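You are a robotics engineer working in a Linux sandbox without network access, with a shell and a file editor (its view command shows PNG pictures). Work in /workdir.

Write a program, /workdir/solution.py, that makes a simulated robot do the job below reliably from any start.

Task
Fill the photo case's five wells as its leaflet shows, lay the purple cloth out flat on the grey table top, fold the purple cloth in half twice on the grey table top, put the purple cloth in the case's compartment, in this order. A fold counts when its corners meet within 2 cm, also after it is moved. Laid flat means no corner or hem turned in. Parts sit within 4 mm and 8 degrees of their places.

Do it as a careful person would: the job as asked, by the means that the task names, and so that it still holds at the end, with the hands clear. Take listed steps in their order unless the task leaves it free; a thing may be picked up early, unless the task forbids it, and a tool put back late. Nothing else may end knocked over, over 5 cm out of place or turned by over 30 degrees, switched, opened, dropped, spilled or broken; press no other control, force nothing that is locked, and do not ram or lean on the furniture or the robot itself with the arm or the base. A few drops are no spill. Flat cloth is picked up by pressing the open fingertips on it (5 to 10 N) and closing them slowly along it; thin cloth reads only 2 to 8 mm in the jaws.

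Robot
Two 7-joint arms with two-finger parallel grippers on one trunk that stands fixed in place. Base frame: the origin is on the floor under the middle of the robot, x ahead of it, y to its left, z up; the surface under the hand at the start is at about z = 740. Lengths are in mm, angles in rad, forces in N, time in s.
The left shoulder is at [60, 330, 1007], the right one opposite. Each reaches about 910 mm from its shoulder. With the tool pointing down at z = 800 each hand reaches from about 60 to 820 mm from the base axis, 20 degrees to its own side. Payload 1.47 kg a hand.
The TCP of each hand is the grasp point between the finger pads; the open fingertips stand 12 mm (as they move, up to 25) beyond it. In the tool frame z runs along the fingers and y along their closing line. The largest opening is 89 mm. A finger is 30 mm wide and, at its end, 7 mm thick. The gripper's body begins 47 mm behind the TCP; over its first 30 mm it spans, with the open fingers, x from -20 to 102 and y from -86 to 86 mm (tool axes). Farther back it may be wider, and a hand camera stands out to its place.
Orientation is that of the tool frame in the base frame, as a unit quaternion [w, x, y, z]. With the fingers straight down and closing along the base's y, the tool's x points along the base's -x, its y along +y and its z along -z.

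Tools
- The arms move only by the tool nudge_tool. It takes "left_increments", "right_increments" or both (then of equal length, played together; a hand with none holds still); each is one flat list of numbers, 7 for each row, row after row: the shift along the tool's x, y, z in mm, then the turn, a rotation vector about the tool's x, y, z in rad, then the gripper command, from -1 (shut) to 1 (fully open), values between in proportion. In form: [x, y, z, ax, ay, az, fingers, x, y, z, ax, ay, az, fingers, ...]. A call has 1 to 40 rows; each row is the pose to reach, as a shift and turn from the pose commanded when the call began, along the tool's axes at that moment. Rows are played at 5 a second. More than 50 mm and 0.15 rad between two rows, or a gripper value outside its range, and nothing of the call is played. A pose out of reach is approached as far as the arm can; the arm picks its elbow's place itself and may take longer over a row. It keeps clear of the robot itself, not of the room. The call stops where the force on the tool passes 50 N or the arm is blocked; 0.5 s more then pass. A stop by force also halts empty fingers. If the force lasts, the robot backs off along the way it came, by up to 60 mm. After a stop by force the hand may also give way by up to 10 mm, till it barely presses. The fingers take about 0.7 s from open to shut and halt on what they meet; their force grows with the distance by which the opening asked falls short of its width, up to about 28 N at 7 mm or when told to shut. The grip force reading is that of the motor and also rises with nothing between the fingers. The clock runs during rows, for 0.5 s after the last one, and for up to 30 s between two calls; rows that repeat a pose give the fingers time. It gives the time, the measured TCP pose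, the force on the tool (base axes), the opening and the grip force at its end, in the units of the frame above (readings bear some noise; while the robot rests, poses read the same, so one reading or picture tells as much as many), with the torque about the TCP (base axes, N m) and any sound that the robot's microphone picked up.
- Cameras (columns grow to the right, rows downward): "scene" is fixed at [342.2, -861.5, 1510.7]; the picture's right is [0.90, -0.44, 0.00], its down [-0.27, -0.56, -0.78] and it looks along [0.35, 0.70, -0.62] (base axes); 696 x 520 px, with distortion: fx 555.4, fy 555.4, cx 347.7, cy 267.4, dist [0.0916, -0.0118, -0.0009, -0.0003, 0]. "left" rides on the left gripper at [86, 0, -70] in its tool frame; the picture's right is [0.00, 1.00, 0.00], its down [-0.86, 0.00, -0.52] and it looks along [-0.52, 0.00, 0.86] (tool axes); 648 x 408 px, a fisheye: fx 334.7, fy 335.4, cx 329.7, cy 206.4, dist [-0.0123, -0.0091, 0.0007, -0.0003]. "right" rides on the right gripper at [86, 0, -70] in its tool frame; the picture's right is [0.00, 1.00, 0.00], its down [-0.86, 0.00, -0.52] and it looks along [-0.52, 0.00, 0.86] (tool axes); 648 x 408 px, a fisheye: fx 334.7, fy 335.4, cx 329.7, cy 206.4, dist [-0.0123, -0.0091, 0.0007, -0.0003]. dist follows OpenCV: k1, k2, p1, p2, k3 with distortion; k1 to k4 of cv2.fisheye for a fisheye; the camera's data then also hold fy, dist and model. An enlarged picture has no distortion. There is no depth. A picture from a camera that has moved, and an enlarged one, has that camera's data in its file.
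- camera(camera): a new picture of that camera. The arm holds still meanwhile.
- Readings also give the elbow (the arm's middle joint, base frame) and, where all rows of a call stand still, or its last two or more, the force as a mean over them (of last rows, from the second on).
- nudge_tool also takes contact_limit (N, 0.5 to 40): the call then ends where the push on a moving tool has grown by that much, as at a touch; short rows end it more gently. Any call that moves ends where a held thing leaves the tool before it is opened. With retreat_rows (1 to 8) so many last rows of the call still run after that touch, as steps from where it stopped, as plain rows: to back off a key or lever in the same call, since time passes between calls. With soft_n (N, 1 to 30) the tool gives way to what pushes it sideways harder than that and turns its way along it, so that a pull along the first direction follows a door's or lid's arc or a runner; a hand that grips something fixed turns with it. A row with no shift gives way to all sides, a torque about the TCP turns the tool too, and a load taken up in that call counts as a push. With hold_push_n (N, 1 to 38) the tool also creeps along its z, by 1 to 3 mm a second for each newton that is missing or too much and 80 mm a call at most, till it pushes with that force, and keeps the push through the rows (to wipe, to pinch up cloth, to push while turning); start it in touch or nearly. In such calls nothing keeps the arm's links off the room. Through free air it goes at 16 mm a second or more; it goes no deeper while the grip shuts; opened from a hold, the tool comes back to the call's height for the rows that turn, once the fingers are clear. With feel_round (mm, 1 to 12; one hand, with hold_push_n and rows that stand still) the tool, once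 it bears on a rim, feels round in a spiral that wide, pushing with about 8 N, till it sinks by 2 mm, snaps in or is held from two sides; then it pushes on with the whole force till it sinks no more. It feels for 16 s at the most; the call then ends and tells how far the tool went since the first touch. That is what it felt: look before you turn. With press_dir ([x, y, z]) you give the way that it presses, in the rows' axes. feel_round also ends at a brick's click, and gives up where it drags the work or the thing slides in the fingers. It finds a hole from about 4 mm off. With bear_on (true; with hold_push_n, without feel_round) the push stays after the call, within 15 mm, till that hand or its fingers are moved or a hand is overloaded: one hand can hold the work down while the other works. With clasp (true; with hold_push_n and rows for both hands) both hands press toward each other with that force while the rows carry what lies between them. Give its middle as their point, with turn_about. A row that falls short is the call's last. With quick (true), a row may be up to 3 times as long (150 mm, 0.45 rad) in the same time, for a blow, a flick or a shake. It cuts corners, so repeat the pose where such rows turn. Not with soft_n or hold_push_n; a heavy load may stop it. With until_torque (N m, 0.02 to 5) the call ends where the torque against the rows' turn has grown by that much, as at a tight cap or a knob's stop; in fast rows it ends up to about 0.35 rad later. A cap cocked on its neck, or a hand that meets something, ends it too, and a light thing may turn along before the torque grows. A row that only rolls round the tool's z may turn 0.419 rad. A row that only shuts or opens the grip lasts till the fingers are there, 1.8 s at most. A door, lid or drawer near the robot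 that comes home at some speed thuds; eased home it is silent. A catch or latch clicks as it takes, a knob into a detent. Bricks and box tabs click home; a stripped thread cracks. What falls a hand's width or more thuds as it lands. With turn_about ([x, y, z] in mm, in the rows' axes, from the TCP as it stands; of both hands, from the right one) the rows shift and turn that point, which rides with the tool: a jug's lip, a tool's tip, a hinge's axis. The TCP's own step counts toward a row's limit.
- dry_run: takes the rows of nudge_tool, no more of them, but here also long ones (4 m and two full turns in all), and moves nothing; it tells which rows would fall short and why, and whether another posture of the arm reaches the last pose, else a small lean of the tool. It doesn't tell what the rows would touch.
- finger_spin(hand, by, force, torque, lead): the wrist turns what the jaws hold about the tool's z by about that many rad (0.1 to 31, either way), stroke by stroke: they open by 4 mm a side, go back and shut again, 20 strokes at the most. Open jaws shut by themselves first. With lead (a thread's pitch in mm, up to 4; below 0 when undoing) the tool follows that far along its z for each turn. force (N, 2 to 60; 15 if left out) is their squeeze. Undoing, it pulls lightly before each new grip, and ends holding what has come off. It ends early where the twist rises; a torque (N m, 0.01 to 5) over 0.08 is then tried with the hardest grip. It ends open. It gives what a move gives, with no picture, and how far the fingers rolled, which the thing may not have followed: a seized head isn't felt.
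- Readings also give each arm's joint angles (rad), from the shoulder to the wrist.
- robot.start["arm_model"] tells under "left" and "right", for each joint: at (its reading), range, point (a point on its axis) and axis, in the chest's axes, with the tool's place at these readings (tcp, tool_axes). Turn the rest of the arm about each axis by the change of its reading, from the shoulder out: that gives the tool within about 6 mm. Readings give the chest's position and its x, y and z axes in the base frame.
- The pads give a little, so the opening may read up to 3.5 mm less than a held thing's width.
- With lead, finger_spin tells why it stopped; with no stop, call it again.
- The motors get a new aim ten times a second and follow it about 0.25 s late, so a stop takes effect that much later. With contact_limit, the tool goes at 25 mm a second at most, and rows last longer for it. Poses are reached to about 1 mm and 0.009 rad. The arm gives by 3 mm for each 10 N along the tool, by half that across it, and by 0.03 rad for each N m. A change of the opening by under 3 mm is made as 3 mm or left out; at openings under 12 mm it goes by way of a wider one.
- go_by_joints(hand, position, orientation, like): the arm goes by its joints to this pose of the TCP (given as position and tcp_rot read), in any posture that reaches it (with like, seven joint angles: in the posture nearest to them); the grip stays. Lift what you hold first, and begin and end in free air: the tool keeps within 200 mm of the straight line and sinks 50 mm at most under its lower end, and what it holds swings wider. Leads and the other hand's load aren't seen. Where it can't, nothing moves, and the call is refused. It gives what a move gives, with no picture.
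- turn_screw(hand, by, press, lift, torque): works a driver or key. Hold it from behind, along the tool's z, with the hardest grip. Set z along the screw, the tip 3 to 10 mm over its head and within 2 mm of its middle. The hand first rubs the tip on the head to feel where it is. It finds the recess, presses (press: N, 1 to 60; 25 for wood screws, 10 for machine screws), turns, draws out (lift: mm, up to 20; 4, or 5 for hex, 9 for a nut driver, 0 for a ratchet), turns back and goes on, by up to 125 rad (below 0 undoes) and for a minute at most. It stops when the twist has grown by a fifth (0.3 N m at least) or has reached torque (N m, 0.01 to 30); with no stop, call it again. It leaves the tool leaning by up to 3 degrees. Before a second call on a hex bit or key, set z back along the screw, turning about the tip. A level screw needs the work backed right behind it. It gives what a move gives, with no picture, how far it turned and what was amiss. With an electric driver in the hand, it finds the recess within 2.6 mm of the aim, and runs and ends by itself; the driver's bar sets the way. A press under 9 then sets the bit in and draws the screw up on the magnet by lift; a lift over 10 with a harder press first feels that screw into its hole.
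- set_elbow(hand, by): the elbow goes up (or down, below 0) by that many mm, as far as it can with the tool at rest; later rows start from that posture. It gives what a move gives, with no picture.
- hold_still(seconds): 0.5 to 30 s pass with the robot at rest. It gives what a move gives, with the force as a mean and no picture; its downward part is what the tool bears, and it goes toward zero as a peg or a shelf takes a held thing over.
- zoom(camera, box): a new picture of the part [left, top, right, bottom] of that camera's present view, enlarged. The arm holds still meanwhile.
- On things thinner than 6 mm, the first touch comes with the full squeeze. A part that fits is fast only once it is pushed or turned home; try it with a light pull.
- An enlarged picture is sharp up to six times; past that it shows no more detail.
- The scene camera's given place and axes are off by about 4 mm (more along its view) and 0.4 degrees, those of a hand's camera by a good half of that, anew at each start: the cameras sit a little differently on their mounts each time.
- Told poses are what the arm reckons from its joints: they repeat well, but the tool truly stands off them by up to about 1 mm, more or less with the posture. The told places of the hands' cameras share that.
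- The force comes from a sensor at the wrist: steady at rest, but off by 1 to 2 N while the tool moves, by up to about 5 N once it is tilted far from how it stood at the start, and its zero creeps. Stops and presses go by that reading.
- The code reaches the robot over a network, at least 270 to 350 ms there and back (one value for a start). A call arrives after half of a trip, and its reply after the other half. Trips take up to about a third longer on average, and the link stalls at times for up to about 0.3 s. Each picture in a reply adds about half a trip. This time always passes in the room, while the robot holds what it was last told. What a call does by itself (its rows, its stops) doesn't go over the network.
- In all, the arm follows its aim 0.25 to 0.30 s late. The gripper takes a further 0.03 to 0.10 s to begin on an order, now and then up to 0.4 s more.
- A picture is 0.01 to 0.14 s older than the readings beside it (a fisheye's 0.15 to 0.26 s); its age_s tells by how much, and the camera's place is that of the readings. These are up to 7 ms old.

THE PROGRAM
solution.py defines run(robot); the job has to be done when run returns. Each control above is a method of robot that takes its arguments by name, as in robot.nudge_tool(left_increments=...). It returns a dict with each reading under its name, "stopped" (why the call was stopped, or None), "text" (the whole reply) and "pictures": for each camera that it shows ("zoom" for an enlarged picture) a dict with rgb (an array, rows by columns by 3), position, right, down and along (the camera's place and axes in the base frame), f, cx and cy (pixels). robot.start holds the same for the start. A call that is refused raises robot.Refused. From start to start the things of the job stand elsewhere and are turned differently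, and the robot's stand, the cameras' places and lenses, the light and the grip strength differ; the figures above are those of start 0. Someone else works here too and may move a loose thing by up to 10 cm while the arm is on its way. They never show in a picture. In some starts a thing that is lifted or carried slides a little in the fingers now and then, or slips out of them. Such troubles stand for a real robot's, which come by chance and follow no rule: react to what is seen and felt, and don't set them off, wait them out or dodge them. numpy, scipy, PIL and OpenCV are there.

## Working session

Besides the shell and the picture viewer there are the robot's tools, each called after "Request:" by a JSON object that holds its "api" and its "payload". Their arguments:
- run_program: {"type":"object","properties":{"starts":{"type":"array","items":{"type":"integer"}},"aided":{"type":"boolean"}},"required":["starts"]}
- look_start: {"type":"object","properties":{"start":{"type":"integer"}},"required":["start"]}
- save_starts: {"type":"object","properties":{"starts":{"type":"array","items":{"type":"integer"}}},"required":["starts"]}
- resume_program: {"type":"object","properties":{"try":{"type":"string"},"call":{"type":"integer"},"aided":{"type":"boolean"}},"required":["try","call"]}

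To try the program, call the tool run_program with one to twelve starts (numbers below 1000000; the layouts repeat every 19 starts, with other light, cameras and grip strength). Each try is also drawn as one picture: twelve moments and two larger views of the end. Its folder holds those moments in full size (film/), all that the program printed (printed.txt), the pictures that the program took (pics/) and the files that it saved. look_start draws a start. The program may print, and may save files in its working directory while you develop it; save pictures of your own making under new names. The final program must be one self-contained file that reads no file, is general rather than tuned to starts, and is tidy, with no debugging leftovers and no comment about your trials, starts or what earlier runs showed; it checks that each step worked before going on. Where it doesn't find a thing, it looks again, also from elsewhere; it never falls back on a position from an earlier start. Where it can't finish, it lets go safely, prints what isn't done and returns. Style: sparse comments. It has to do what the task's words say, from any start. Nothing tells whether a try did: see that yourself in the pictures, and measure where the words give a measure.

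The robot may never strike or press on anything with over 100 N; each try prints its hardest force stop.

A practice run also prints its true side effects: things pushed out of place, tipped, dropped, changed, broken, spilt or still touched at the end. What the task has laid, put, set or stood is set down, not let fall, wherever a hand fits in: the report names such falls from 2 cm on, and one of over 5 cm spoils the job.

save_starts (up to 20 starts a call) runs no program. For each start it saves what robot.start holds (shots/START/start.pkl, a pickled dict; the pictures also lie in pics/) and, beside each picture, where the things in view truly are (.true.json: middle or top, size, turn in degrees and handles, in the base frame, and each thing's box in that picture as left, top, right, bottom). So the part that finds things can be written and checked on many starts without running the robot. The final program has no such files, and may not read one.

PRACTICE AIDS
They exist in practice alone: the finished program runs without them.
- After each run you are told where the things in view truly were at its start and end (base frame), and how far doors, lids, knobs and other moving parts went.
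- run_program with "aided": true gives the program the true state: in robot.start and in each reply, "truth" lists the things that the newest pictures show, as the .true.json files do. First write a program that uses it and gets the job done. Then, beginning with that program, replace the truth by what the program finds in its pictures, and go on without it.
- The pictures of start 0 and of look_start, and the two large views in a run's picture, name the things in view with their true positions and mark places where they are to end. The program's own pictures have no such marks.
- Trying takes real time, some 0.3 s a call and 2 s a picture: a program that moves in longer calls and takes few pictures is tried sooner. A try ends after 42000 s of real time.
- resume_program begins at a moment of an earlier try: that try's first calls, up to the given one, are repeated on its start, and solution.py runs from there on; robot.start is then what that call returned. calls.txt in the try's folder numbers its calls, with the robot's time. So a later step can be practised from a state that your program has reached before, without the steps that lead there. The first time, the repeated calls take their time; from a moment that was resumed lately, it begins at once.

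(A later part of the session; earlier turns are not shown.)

```bash
cd /workdir && ls && wc -l src/*
```

```text
brief.py
build.py
corners.py
crop.py
dev.py
ed.py
exp.py
fake.py
fk.sh
flats.py
folds.py
grid.py
last.py
lay.py
lg.py
ll
lx
mkset.py
pics
pk.py
runs
seq.py
sheet.py
shots
show.py
solution.py
src
start0
story.py
surveys.py
t1.py
t2.py
t3.py
t4.py
t5.py
t6.py
t7.py
t8.py
t9.py
truth.py
v
zs
     1 src/ORDER
   257 src/base.py
   474 src/cloth.py
   163 src/clothplan.py
   127 src/clothsee.py
   103 src/main.py
   243 src/motion.py
   263 src/parts.py
   165 src/partsee.py
   144 src/room.py
   216 src/roomsee.py
  2156 total
```

```bash
cd /workdir && cat src/main.py && cat src/cloth.py
```

```text
# ---------------------------------------------------------------- the job

STEPS = ["fill the wells", "lay the cloth flat", "fold the cloth", "fold the cloth again", "put the cloth in the compartment"]
CLOTH_TRIES = 4


class Job:
    def __init__(self, api):
        self.robot = Robot(api)
        self.room = Room(self.robot)
        self.packer, self.folder = Packer(self.robot, self.room), Folder(self.robot, self.room)
        self.done = 0

    def uncover_wells(self):
        robot, room = self.robot, self.room
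        for yaw in (-70, -110, -70, -200, -290):
            robot.follow({robot.left: [robot.left.rest()]})
            if room.measure_wells(yaw):
                return
            if room.heap.gap(room.foam().outline()).min() < 0:
                self.folder.draw_out(self.folder.survey())
            robot.rearrange({})
            room.survey()
        raise GiveUp("the wells were not found")

    def lay_flat(self, shape):
        folder = self.folder
        if not folder.is_flat(shape):
            shape = folder.flatten(shape)
        if not self.robot.left.mount.any():
            shape = folder.calibrate(shape)
        if folder.square_up(shape):
            shape = folder.survey()
        return shape if folder.is_flat(shape) else folder.flatten(shape)

    def fold_and_stow(self, shape):
        """Go on from the flat cloth for as long as each step is seen to have worked, or to have changed nothing."""
        folder = self.folder
        looks = {2: folder.is_flat, 3: folder.is_strip, 4: folder.is_packet, 5: folder.is_stowed}
        self.done = 2
        for _ in range(8):
            say("PHASE", STEPS[self.done])
            if not (folder.stow(shape) if self.done == 4 else folder.fold(shape, self.done == 2)):
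                break
            shape = folder.survey(TABLE_Z + 4.5 * self.done - 4)
            if looks[self.done + 1](shape):
                self.done += 1
            elif not looks[self.done](shape):
                break
            if self.done == len(STEPS):
                return shape
        self.done = 1
        return shape

    def work(self):
        robot, packer, folder = self.robot, self.packer, self.folder
        self.room.survey()
        self.uncover_wells()
        packer.fill(KINDS)
        self.done = 1
        say("PHASE", STEPS[self.done])
        packer.make_room()
        shape = self.fold_and_stow(self.lay_flat(folder.survey()))
        for _ in range(CLOTH_TRIES - 1):
            if self.done < len(STEPS):
                say("PHASE again")
                folder.draw_out(shape)
                shape = self.fold_and_stow(self.lay_flat(folder.survey()))
        if self.done < len(STEPS):
            raise GiveUp("the cloth would not fold neatly")
        say("PHASE check")
        robot.rearrange({})
        packer.fill(packer.unseated(KINDS))

    def withdraw(self):
        """Set down whatever is still held and take the hands clear."""
        robot = self.robot
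        if any(map(holds_cloth, robot.hands)):
            self.folder.put_down()
        for hand in robot.hands:
            if hand.width > hand.opening + 3:
                robot.move(hand, at(hand.pos, TABLE_Z + 25), speed=25, contact_limit=3)
                robot.grip([hand], hand.width + 14, rows=3)
                robot.move(hand, hand.pos + 100 * UP, speed=120)
        robot.rearrange({})


def run(robot):
    robot = Spy(robot)  # dev
    job = Job(robot)
    try:
        job.work()
        print("Done: the wells are filled and the cloth lies folded in the compartment.")
    except (GiveUp, robot.Refused) as trouble:
        print(f"Stopped: {trouble}. Not done: {', '.join(STEPS[job.done:] or STEPS[:1])}.")
        say("STOPPED", trouble)
    except Exception:  # dev
        say(__import__("traceback").format_exc())
    with suppress(GiveUp, robot.Refused):
        job.withdraw()
    say("END", job.done, Spy.me.state["t"])


# ---------------------------------------------------------------- handling the cloth

PINCH_FORCE = 8.0
THIN_RIDGE, THICK_RIDGE = 2.45, 3.0
SLANT = 40
SURVEY_PITCH = 26
STROKED_DIAGONAL = 498.0


def holds_cloth(hand):
    return 0.6 < hand.width < 22


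def above(route, height, opening=None):
    return {hand: [(poses[0][0] + height * UP, poses[0][1], opening)] for hand, poses in route.items()}


def anywhere(centres, _):
    return excess(np.linalg.norm(centres - [480, 150], axis=-1), 150)


class Folder:
    W2 = 48

    def __init__(self, robot, room):
        self.robot, self.room, self.planner = robot, room, Planner(robot, room)
        self.chance = np.random.default_rng(0)
        self.ahead = 0.0
        self.last_held = []

    # ---- looking

    def survey(self, z=TABLE_Z + 2, yaw=180):
        robot, room = self.robot, self.room
        for _ in range(5):
            hand, aim = robot.left if room.cloth[1] > 0 else robot.right, at(room.cloth, TABLE_Z)
            robot.rearrange({hand: (*hand.vantage(aim, 500, yaw, -SURVEY_PITCH, SURVEY_PITCH), MAX_OPENING)})
            wide = robot.look(hand)
            heap = find_heap([wide], room.table)
            if heap is None:
                room.survey()
                continue
            room.cloth = (heap.min(0) + heap.max(0)) / 2
            if norm(room.cloth - aim[:2]) < 80:
                radius = np.abs(at(heap - room.cloth, 0) @ wide.axes[:, :2]).max() + 35
                shape = Silhouette(robot.zoom(hand, at(room.cloth, TABLE_Z), radius), room.cloth, z)
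                if shape.share < 0.03:
                    continue
                say("survey", shape.centre, shape.share * 100, [(t.corner.round().tolist(), round(t.flaw, 1)) for t in shape.tips], [round(length_of(e)) for e in shape.edges])
                Spy.me.cloth()
                room.check_case(wide)
                return shape
        raise GiveUp("the cloth was not found")

    def calibrate(self, shape):
        """Learn how the left camera sits, from a second picture of the flat cloth with the hand turned round."""
        hand, first = self.robot.left, shape.view
        other = self.survey(yaw=20)
        slides = turn([0, 1, 0], -SURVEY_PITCH)[:, :2]
        shift = slides @ np.linalg.lstsq(((first.tool[1] - other.view.tool[1]) @ slides)[:2], other.centre - shape.centre, rcond=None)[0]
        say("  left mount", shift)
        if norm(shift) < 9:
            hand.mount[:3] += shift
            other.view.remount(hand.mount)
        return Silhouette(other.view, other.centre, other.z)

    # ---- moving

    def approach(self, goals, shape):
        """Bring the hands over the cloth; with a shape, True only if it still lies so."""
        robot, first = self.robot, next(iter(goals))
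        for hand in goals:
            robot.untangle(hand)
        return robot.rearrange(goals) and (shape is None or shape.matches(robot.look(first), first.pos))

    def touch(self, grasp, route, shape):
        """Set the fingertips on the cloth at the route's start."""
        if self.approach({hand: path[0] for hand, path in above(route, HOVER, grasp.opening).items()}, shape):
            self.robot.follow(above(route, -2), speed=25, settle=0, contact_limit=5)
            if all(hand.pos[2] < route[hand][0][0][2] + 18 for hand in route):
                return True
            self.release(grasp.hands, grasp.opening)
        return False

    def gather(self, hands, opening, pinning=(), least=0):
        """Press the open fingertips on the cloth and close them along it, but for those that only pin it."""
        openings = [opening] * 3 + [*np.arange(opening - 8, max(least + 2, 14), -8), least, least]
        self.robot.play({hand: [(hand.pos, hand.rot, opening if hand in pinning else width) for width in openings] for hand in hands},
                        hold_push_n=PINCH_FORCE)

    def bite(self, hand, opening):
        self.gather([hand], opening)

    def pinch(self, grasp, route, shape=None, double=False):
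        """Pinch the cloth up and try the hold. Raising the crease first makes both layers arch at the open edge."""
        robot, opening = self.robot, grasp.opening
        if self.touch(grasp, route, shape):
            self.gather(route, opening, grasp.hands[:double])
            if double:
                edge, crease = grasp.hands
                robot.move(crease, crease.pos + 35 * UP + 4 * unit(edge.pos - crease.pos), speed=60)
                self.bite(edge, opening)
            say("  pinched", [hand.width for hand in route])
            Spy.me.cloth()
            if all(map(holds_cloth, route)) and robot.follow(above(route, 35 if double else 18), speed=90) and all(map(holds_cloth, route)):
                say("  lifted", [hand.width for hand in route])
                if not double or grasp.hands[0].width > THIN_RIDGE:
                    return True
            self.unpinch(grasp, route, double)
        return False

    def unpinch(self, grasp, route, smooth):
        self.robot.follow(above(route, 3), speed=25, settle=0, contact_limit=5)
        if smooth:
            self.robot.play({hand: [(hand.pos, hand.rot, width) for width in grasp.opening * ramp(np.arange(10), 3, 8)] for hand in route},
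                            hold_push_n=PINCH_FORCE)
        self.release(grasp.hands, grasp.opening)

    def scoop(self, grasp, route, shape):
        """Slip the lower of the slanted fingers under the raised crease and shut the upper one on it."""
        robot = self.robot

        def poses(lead, back=0):
            return {hand: [(position + (grasp.opening - 4) / 2 * upper_side(rot) + at(lead * heading(grasp.ahead), 0) - back * rot[:, 2],
                            rot, grasp.opening)] for hand, ((position, rot, _), *_) in route.items()}

        if self.approach({hand: path[0] for hand, path in poses(6, HOVER).items()}, shape):
            robot.follow(poses(6), speed=25, settle=0, contact_limit=5)
            if all(hand.pos[2] < path[0][0][2] + 8 for hand, path in poses(6).items()):
                robot.follow(poses(0), speed=25, settle=0)
                robot.grip(route, 16, rows=4, settle=0)
                robot.grip(route, 0, settle=2)
                say("  scooped", [hand.width for hand in route])
                if all(map(holds_cloth, route)):
                    return True
            self.release(grasp.hands, grasp.opening)
        return False

    def release(self, hands, opening):
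        robot = self.robot
        robot.grip(hands, opening, rows=2, settle=0)
        robot.follow({hand: [(hand.pos - 25 * hand.rot[:, 2] + height * UP, None, None) for height in (0, HOVER - 25)]
                      for hand in hands}, speed=120, settle=0)
        for hand in hands:
            self.shed(hand)

    def shed(self, hand):
        """If the cloth clings to an open finger, rub it off on the table."""
        robot = self.robot
        for force in (6, 9, 12):
            if not clings(robot.look(hand, bare=True), hand):
                return
            say("  snag", hand.side)
            robot.move(hand, rot=tool_axes(hand.yaw()), opening=14)
            robot.move(hand, at(hand.pos, TABLE_Z + 20), speed=25, contact_limit=4)
            robot.grip([hand], 75, rows=6, hold_push_n=force)
            robot.move(hand, hand.pos + 90 * UP, speed=120)

    def carry(self, route, first, last):
        arrived = self.robot.follow({hand: poses[first:last] for hand, poses in route.items()}, speed=150)
        say("  w", [hand.width for hand in route])
        Spy.me.cloth()
        return all(holds_cloth(hand) and (arrived or norm(hand.pos - poses[last - 1][0]) < 25) for hand, poses in route.items())

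    def lay(self, route, first, opening):
        """Follow the route to its end on the table and let go."""
        if all(map(holds_cloth, route)) and self.carry(route, first, -1):
            self.robot.follow({hand: poses[-1:] for hand, poses in route.items()}, speed=25, contact_limit=6)
            self.last_held = [(hand.fingertips()[:2], hand.width > THICK_RIDGE) for hand in route]
            self.release(list(route), opening)
        else:
            self.put_down()

    def way_down(self, hands, sheet):
        """A route that lays the cloth which those hands hold now, or None."""
        tips = [hand.fingertips() for hand in hands]
        line = bearing(tips[0] - tips[1]) if len(hands) == 2 else hands[0].yaw()
        grasps = []
        for ahead in [self.ahead] if len(hands) == 2 else line + np.arange(0, 360, 90):
            flips = [90 * round(wrap(hand.yaw() - ahead) / 90) for hand in hands]
            grasps.append((0, Grasp(ahead, 30, hands, [(tip, ahead) for tip in tips], flips)))

        def frames(grasp, end, goal):
            return sheet.carry(grasp, grasp.middle, grasp.ahead, end, goal, sheet.span - 8) + sheet.lay(grasp, end, goal)

        way = self.planner.best_way(grasps, sheet, anywhere, frames, holding=True)
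        if way:
            self.room.cloth = way[1] - sheet.hang / 2 * heading(way[2])
        return way and way[3]

    def put_down(self):
        """Lay the cloth on the table with one hand, if any still holds it."""
        robot = self.robot
        hand, idle = sorted(robot.hands, key=holds_cloth, reverse=True)
        robot.grip([idle] if holds_cloth(hand) else robot.hands, 50)
        lift = [(at(hand.pos, max(hand.pos[2], TABLE_Z + 200)), None, None)]
        robot.follow({hand: 2 * lift, idle: [(at(idle.pos, max(idle.pos[2], TABLE_Z + 200)), None, None), idle.rest()]})
        if holds_cloth(hand):
            route = self.way_down([hand], Sheet(0, 380, 0, 12))
            if route and self.carry(route, 0, -1):
                robot.follow({hand: route[hand][-1:]}, speed=25, contact_limit=6)
            elif holds_cloth(hand):
                robot.move(hand, at(hand.pos, TABLE_Z + 45), speed=25, contact_limit=4)
            self.last_held = []
            self.release([hand], 44)

    # ---- laying it flat

    def corner_spot(self, tip, side, inset=18):
        """Where to pinch a tip across the edge before it (0) or after it (1), and the direction to close in."""
        along = tip.sides[side]
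        inward = left_of(along) * (1 if side else -1)
        reach = 30 if tip.notch else np.clip(8 + (inset + 25) / np.tan(np.radians(tip.angle + 0.1)), 20, 60)
        return tip.corner + reach * along + inset * inward, bearing(-inward)

    def hems(self, shape):
        """Pairs of pinches (place, closing direction) that may hold one hem, each with a doubt that is near 0 for a whole, plain one."""
        frills = np.maximum(shape.bends(6), 0)
        for pair in permutations(shape.tips, 2):
            first, second = pair
            length = norm(first.corner - second.corner)
            again = [thick for tip in pair for xy, thick in self.last_held if norm(tip.xy - xy) < 60]
            doubt = (shape.share < 0.8) * (0.35 * len(again) + sum(again) + 1.7 * (len(again) > 1))
            spots = [self.corner_spot(first, 1), self.corner_spot(second, 0)]
< truncated lines 330-335 >
...) / 70 + (first.angle + second.angle) / 100
                       + shape.bulge(*pair) / 80), [(tip.inside, facing([first.xy, second.xy])) for tip in pair]

    def spread(self, shape, whim, over):
        """Take the two tips likeliest to be the ends of a hem, pull them taut and draw the cloth over the table, if `over` on its other face."""
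        robot, grasps, sure = self.robot, [], set()
        for doubt, spots in self.hems(shape):
            if norm(spots[0][0] - spots[1][0]) > 80 and min(shape.depth(xy) for xy, _ in spots) > 6:
                ways = self.planner.grasps(bearing(spots[1][0] - spots[0][0]) - 90 + 180 * over, 50,
                                           [(xy, closing + 180 * over) for xy, closing in spots])
                sure.update(ways if doubt < 0.8 and shape.share > 0.75 else [])
                cost = 2 * doubt + whim * self.chance.random()
                grasps += [(cost, grasp) for grasp in ways]
        sheet = Sheet(CLOTH_SIDE - 42, 300, 100, 18, SLANT if over else -SLANT)

        def frames(grasp, end, goal):
            middle, span = grasp.middle + (60 if over else -60) * heading(grasp.ahead), grasp.span - 6
            return [grasp.start, grasp.frame(middle, grasp.ahead, 140, span),
                    *sheet.carry(grasp, middle, grasp.ahead, end, goal, span), *sheet.lay(grasp, end, goal)]

        way = self.planner.best_way(sorted(grasps, key=lambda item: item[0])[:120], sheet, anywhere, frames)
        if way is None:
            return False
        say("  neat", "OVER" if over else "same")
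        grasp, end, self.ahead, route = way
        if not self.pinch(grasp, route):
            return True
        self.room.cloth = end - sheet.hang / 2 * heading(self.ahead)
        if self.carry(route, 1, -4) and grasp not in sure:
            apart = at(heading(self.ahead + 90), 0) * (470 - grasp.span) / 2
            robot.follow({hand: [(hand.pos + side * apart, None, None)] for hand, side in zip(grasp.hands, grasp.sides)},
                         speed=20, settle=0, contact_limit=3)
            span = norm(robot.left.fingertips() - robot.right.fingertips()) - 4
            say("  span", span, [hand.width for hand in route])
            Spy.me.cloth()
            if all(map(holds_cloth, route)):
                better = self.way_down(grasp.hands, Sheet(span, sheet.hang - 65 * ramp(span - sheet.span, 40, 130), 100, 18, sheet.slant))
                if better or span < sheet.span:
                    self.lay(better, 0, 50) if better else self.put_down()
                    return True
        self.lay(route, -4, 50)
        return True

    def draw_out(self, shape):
        """Take the cloth anywhere with one hand and lay it where there is room."""
        spots = lattice(shape.centre - 200, shape.centre + 200, 20).reshape(-1, 2)
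        for xy in self.chance.permutation(spots[shape.depth(spots) > 25]):
            ahead = self.chance.uniform(0, 360)
            for grasp in self.planner.grasps(ahead, 44, [(xy, ahead)]):
                steered = self.planner.steer(grasp, [grasp.start, grasp.frame(xy, ahead, 300)])
                if steered:
                    if self.pinch(grasp, steered[1]):
                        self.carry(steered[1], 1, 2)
                        self.put_down()
                    return
        raise GiveUp("the cloth cannot be reached")

    def is_flat(self, shape):
        return shape.share > 0.965 and shape.is_oblong((326, 350), (326, 350), 7, 11) and self.room.case.gap(shape.outline).min() > -3

    def flatten(self, shape, rounds=24):
        """Lay the cloth anew until it is flat. A corner that stroking does not open is tucked under, so the cloth is turned over."""
        best, stale, over = 0.0, 0, False
        for _ in range(rounds):
            best, stale = (shape.share, 0) if shape.share > best + 0.04 else (best, stale + 1)
            if stale >= 4 and shape.share < 0.7 or not (self.spread(shape, stale, over) or self.spread(shape, stale, not over)):
                self.draw_out(shape)
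                best = 0.0
            shape, reached = self.survey(), True
            if shape.share > 0.9 and (over or not self.is_flat(shape)):
                corners = [corner for corner in shape.edges[:, 0] if over or shape.depth(corner) < -8]
                say("IRON", [corner.round().tolist() for corner in corners], shape.depth(shape.edges[:, 0]))
                reached = all([self.iron(shape, corner) for corner in corners])
                shape = self.survey() if corners else shape
            if self.is_flat(shape):
                return shape
            tucked = reached and shape.depth(shape.edges[:, 0]).min() < -10
            over = shape.share > 0.85 and self.chance.random() < (0.8 if tucked else 0.15)
        raise GiveUp("the cloth would not lie flat")

    def stroke(self, first, last, closings, opening, swing=0):
        """The easiest grasp and route by which one hand goes from one point on the cloth to another, or None."""
        ways = [(*steered, grasp) for closing in closings for grasp in self.planner.grasps(closing, opening, [(first, closing)])
                if (steered := self.planner.steer(grasp, [grasp.start, grasp.frame(last, closing + swing, self.room.ground(last) - TABLE_Z)]))]
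        return min(ways, key=lambda way: way[0])[:0:-1] if ways else None

    def iron(self, shape, corner):
        """Sweep a raised corner outward, then press on both sides of its bend; False if it is out of reach."""
        robot, outward = self.robot, unit(corner - shape.centre)
        way = self.stroke(corner - 85 * outward, corner - 30 * outward, [bearing(outward)], 36)
        say("  iron", bool(way))
        if way:
            (hand, (first, last)), = way[1].items()
            if self.approach({hand: (first[0] + HOVER * UP, first[1], 36)}, None):
                robot.move(hand, first[0] + 3.5 * UP, speed=25, settle=0, contact_limit=4)
                robot.move(hand, last[0] + 3.5 * UP, last[1], speed=60, settle=0)
                robot.grip([hand], 36, rows=5, hold_push_n=6)
                robot.move(hand, hand.pos + HOVER * UP, speed=120, settle=0)
                Spy.me.cloth()
        return bool(way)

    def square_up(self, shape):
        """Where the weave is askew, stroke the cloth outward along its shorter diagonal; True if that was tried."""
        short, long = sorted((shape.edges[::2, 0], shape.edges[1::2, 0]), key=length_of)
        along = unit(short[1] - short[0])
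        say("  diagonals", length_of(short), length_of(long))
        ways = [(*steered, grasp) for closing in (bearing(along), bearing(along) + 90)
                for grasp in self.planner.grasps(bearing(along) - 90, 20, [(short[0] + 45 * along, closing), (short[1] - 45 * along, closing)])
                if (steered := self.planner.steer(grasp, [grasp.start]))]
        if length_of(long) - length_of(short) < 7 or not ways:
            return False
        _, route, grasp = min(ways, key=lambda way: way[0])
        if self.touch(grasp, route, shape):
            stroke = at(along, 0) * (STROKED_DIAGONAL - length_of(short)) / 2
            self.robot.play({hand: [(hand.pos + side * share * stroke, hand.rot, 20) for share in ramp(np.arange(10), 1, 8)]
                             for hand, side in zip(grasp.hands, grasp.sides)}, hold_push_n=PINCH_FORCE)
            Spy.me.cloth()
            self.release(grasp.hands, 20)
        return True

    # ---- folding

    def turning(self, centres, ahead):
        """For each free wall's inward heading: the degrees that cloth at those places must turn on its way in."""
        way = self.room.compartment().centre - centres
        course = np.degrees(np.arctan2(way[..., 1], way[..., 0]))
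        return {entry: np.abs(wrap(course - ahead)) + np.abs(wrap(entry - course))
                for entry in self.room.case.yaw + np.array([90, 180, 270])}

    def lure_strip(self, centres, goal):
        left, right = (np.linalg.norm(centres - hand.shoulder[:2], axis=-1) for hand in self.robot.hands)
        turning = np.min([list(self.turning(centres, goal + side).values()) for side in (90, -90)], axis=(0, 1))
        in_line = ramp(abs(wrap(2 * goal + 56)), 90, 50)
        return excess(right - 630 + 50 * in_line, 70) + excess(340 - left, 40) + excess(turning, 120)

    def lure_packet(self, centres, goal):
        right = np.linalg.norm(centres - self.robot.right.shoulder[:2], axis=-1)
        turning = np.min(list(self.turning(centres, goal).values()), axis=0)
        nose = self.room.case.gap(centres + 88 * heading(goal))
        return excess(turning, 30) + excess(right - 600, 200) + excess(62 - nose, 8) + excess(100 - nose, 50)

    def fold(self, shape, first):
        """Lift the cloth by the middles of two opposite edges, so that its halves hang together, and lay it down."""
        edges, grasps = shape.edges, []
        for pair in zip(edges[:2], edges[2:]):
            if length_of(pair[0]) > 250:
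                pair = sorted(pair, key=lambda edge: edge.mean(0) @ heading(self.ahead))
                spots = [shape.inside(edge, inset) for edge, inset in zip(pair, (22, 22) if first else (24, 20))]
                for ahead in bearing(spots[0] - spots[1]) + np.array([90, -90]):
                    grasps += self.planner.grasps(ahead, 46 if first else self.W2, [(xy, ahead) for xy in spots])
        sheet = Sheet(min([CLOTH_SIDE - 46] + [grasp.span for grasp in grasps]), 150, 95, 12, SLANT)
        return self.hang_and_lay(grasps, sheet, self.lure_strip if first else self.lure_packet,
                                 lambda grasp, route: self.pinch(grasp, route, shape, not first))

    def smooth_strip(self, shape):
        """Lift the once folded cloth by the ends of its crease and lay it down again."""
        crease = shape.edge_facing(self.ahead)
        spots = [(shape.inside(crease, 10, share), facing(crease)) for share in (0.12, 0.88)]
        sheet = Sheet(CLOTH_SIDE - 0.24 * length_of(crease), 150, 95, 12, SLANT, CLOTH_SIDE)
        return any(self.hang_and_lay(self.planner.grasps(facing(crease), 40, spots, slant), sheet, self.lure_strip,
                                     lambda grasp, route: self.scoop(grasp, route, shape)) for slant in (SLANT, 32))

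    def hang_and_lay(self, grasps, sheet, lure, take):
        """Take the cloth by the best of those grasps and lay it doubled; False if none is in reach."""
        def frames(grasp, end, goal):
            return [grasp.start, grasp.frame(grasp.middle, grasp.ahead, sheet.top, min(grasp.span, sheet.span - 2)),
                    *sheet.carry(grasp, grasp.middle, grasp.ahead, end, goal, sheet.span - 2), *sheet.lay(grasp, end, goal)]

        way = self.planner.best_way([(0, grasp) for grasp in grasps], sheet, lure, frames)
        if way and take(way[0], way[3]):
            _, end, self.ahead, route = way
            self.room.cloth = end - sheet.hang / 2 * heading(self.ahead)
            self.lay(route, 1, 32)
        return bool(way)

    def is_strip(self, shape):
        return shape.is_oblong((150, 180), (320, 358), 10, 22)

    def is_packet(self, shape):
        return shape.is_oblong((145, 184), (145, 184), 10, 22)

    # ---- putting it in the case

    def ways_in(self, grasp, centre):
        """Frames that draw the folded cloth low over a wall of the compartment, or else lift it in, with their costs."""
        room = self.room
        goal, hanging = room.compartment().centre, Sheet(0, 150, 30, 22, SLANT)
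        s = np.linspace(0.1, 1, 10)
        for entry, turning in self.turning(centre, grasp.ahead).items():
            # Dragged cloth follows like a trailer with its axle behind the middle.
            first, last = centre - 45 * heading(grasp.ahead), goal - 45 * heading(entry)
            pull = norm(last - first) / 3
            curve = BPoly(np.array([first, first + pull * heading(grasp.ahead), last - pull * heading(entry), last])[:, None], [0, 1])
            course = unit(curve(s, 1))
            track, tips = curve(s) + 45 * course, curve(s) + 116 * course
            heights = np.minimum(np.interp(np.linalg.norm(tips - tips[-1], axis=1), (0, 60, 170), (22, 58, 70)), 15 + 220 * s)
            yield (excess(turning, 45) + excess(80 - room.foam().gap(track).min(), 10),
                   [grasp.frame(xy, bearing(way), height, 0, SLANT) for xy, way, height in zip(tips, course, heights)])
            yield (5 + turning / 200, [grasp.frame(centre, grasp.ahead, 200),
                                       *hanging.carry(grasp, centre, grasp.ahead, tips[-1], entry, 0), *hanging.lay(grasp, tips[-1], entry)])

    def settle_in(self, shape):
        """Press on the folded cloth in the compartment and slide it square into the middle."""
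        goal = self.room.compartment()
        swing = np.mean([wrap(4 * (goal.yaw - facing(edge))) / 4 for edge in shape.edges])
        spot = shape.centre + 25 * unit(goal.centre - shape.centre)
        end = goal.centre + (turn(UP, swing) @ at(spot - shape.centre, 0))[:2]
        way = self.stroke(spot, end, goal.yaw + np.array([0, 45, 90, 135]), 60, swing)
        say("  settle", end - spot, swing, bool(way))
        if way and self.touch(*way, None):
            hand = way[0].hands[0]
            self.robot.play({hand: [(hand.pos + share * at(end - spot, 0), turn(UP, share * swing) @ hand.rot, 60)
                                    for share in ramp(np.arange(14), 3, 12)]}, hold_push_n=6)
            self.release([hand], 60)
        return bool(way)

    def stow(self, shape):
        room = self.room
        self.robot.rearrange({})
        room.look_for_case()
        if room.compartment().gap(shape.centre) < 0:
            return self.settle_in(shape)
        crease, ways = shape.edge_facing(self.ahead), []
        slant = SLANT if room.case.gap(crease.mean(0)) > 90 else 32
        for grasp in self.planner.grasps(facing(crease), 40, [(shape.inside(crease, 10), facing(crease))], slant):
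            for cost, frames in self.ways_in(grasp, shape.centre):
                steered = self.planner.steer(grasp, [grasp.start] + frames)
                if steered:
                    ways.append((cost + steered[0] + 0.5 * (grasp.hands[0] is self.robot.left), grasp, steered[1]))
        if not ways:
            return False
        cost, grasp, route = min(ways, key=lambda way: way[0])
        say("  stow", cost, grasp.hands[0].side, round(grasp.ahead), [p[0].round().tolist() for p in route[grasp.hands[0]][::5]], [round(angle_between(p[1][:, 2], -UP)) for p in route[grasp.hands[0]]])
        if self.scoop(grasp, route, shape):
            room.cloth = room.compartment().centre
            self.lay(route, 1, 32)
        return True

    def is_stowed(self, shape):
        self.robot.rearrange({})
        self.room.look_for_case()
        say("  inside", self.room.compartment().gap(shape.outline).max())
        return self.room.compartment().gap(shape.outline).max() < 3 and self.is_packet(shape)
```

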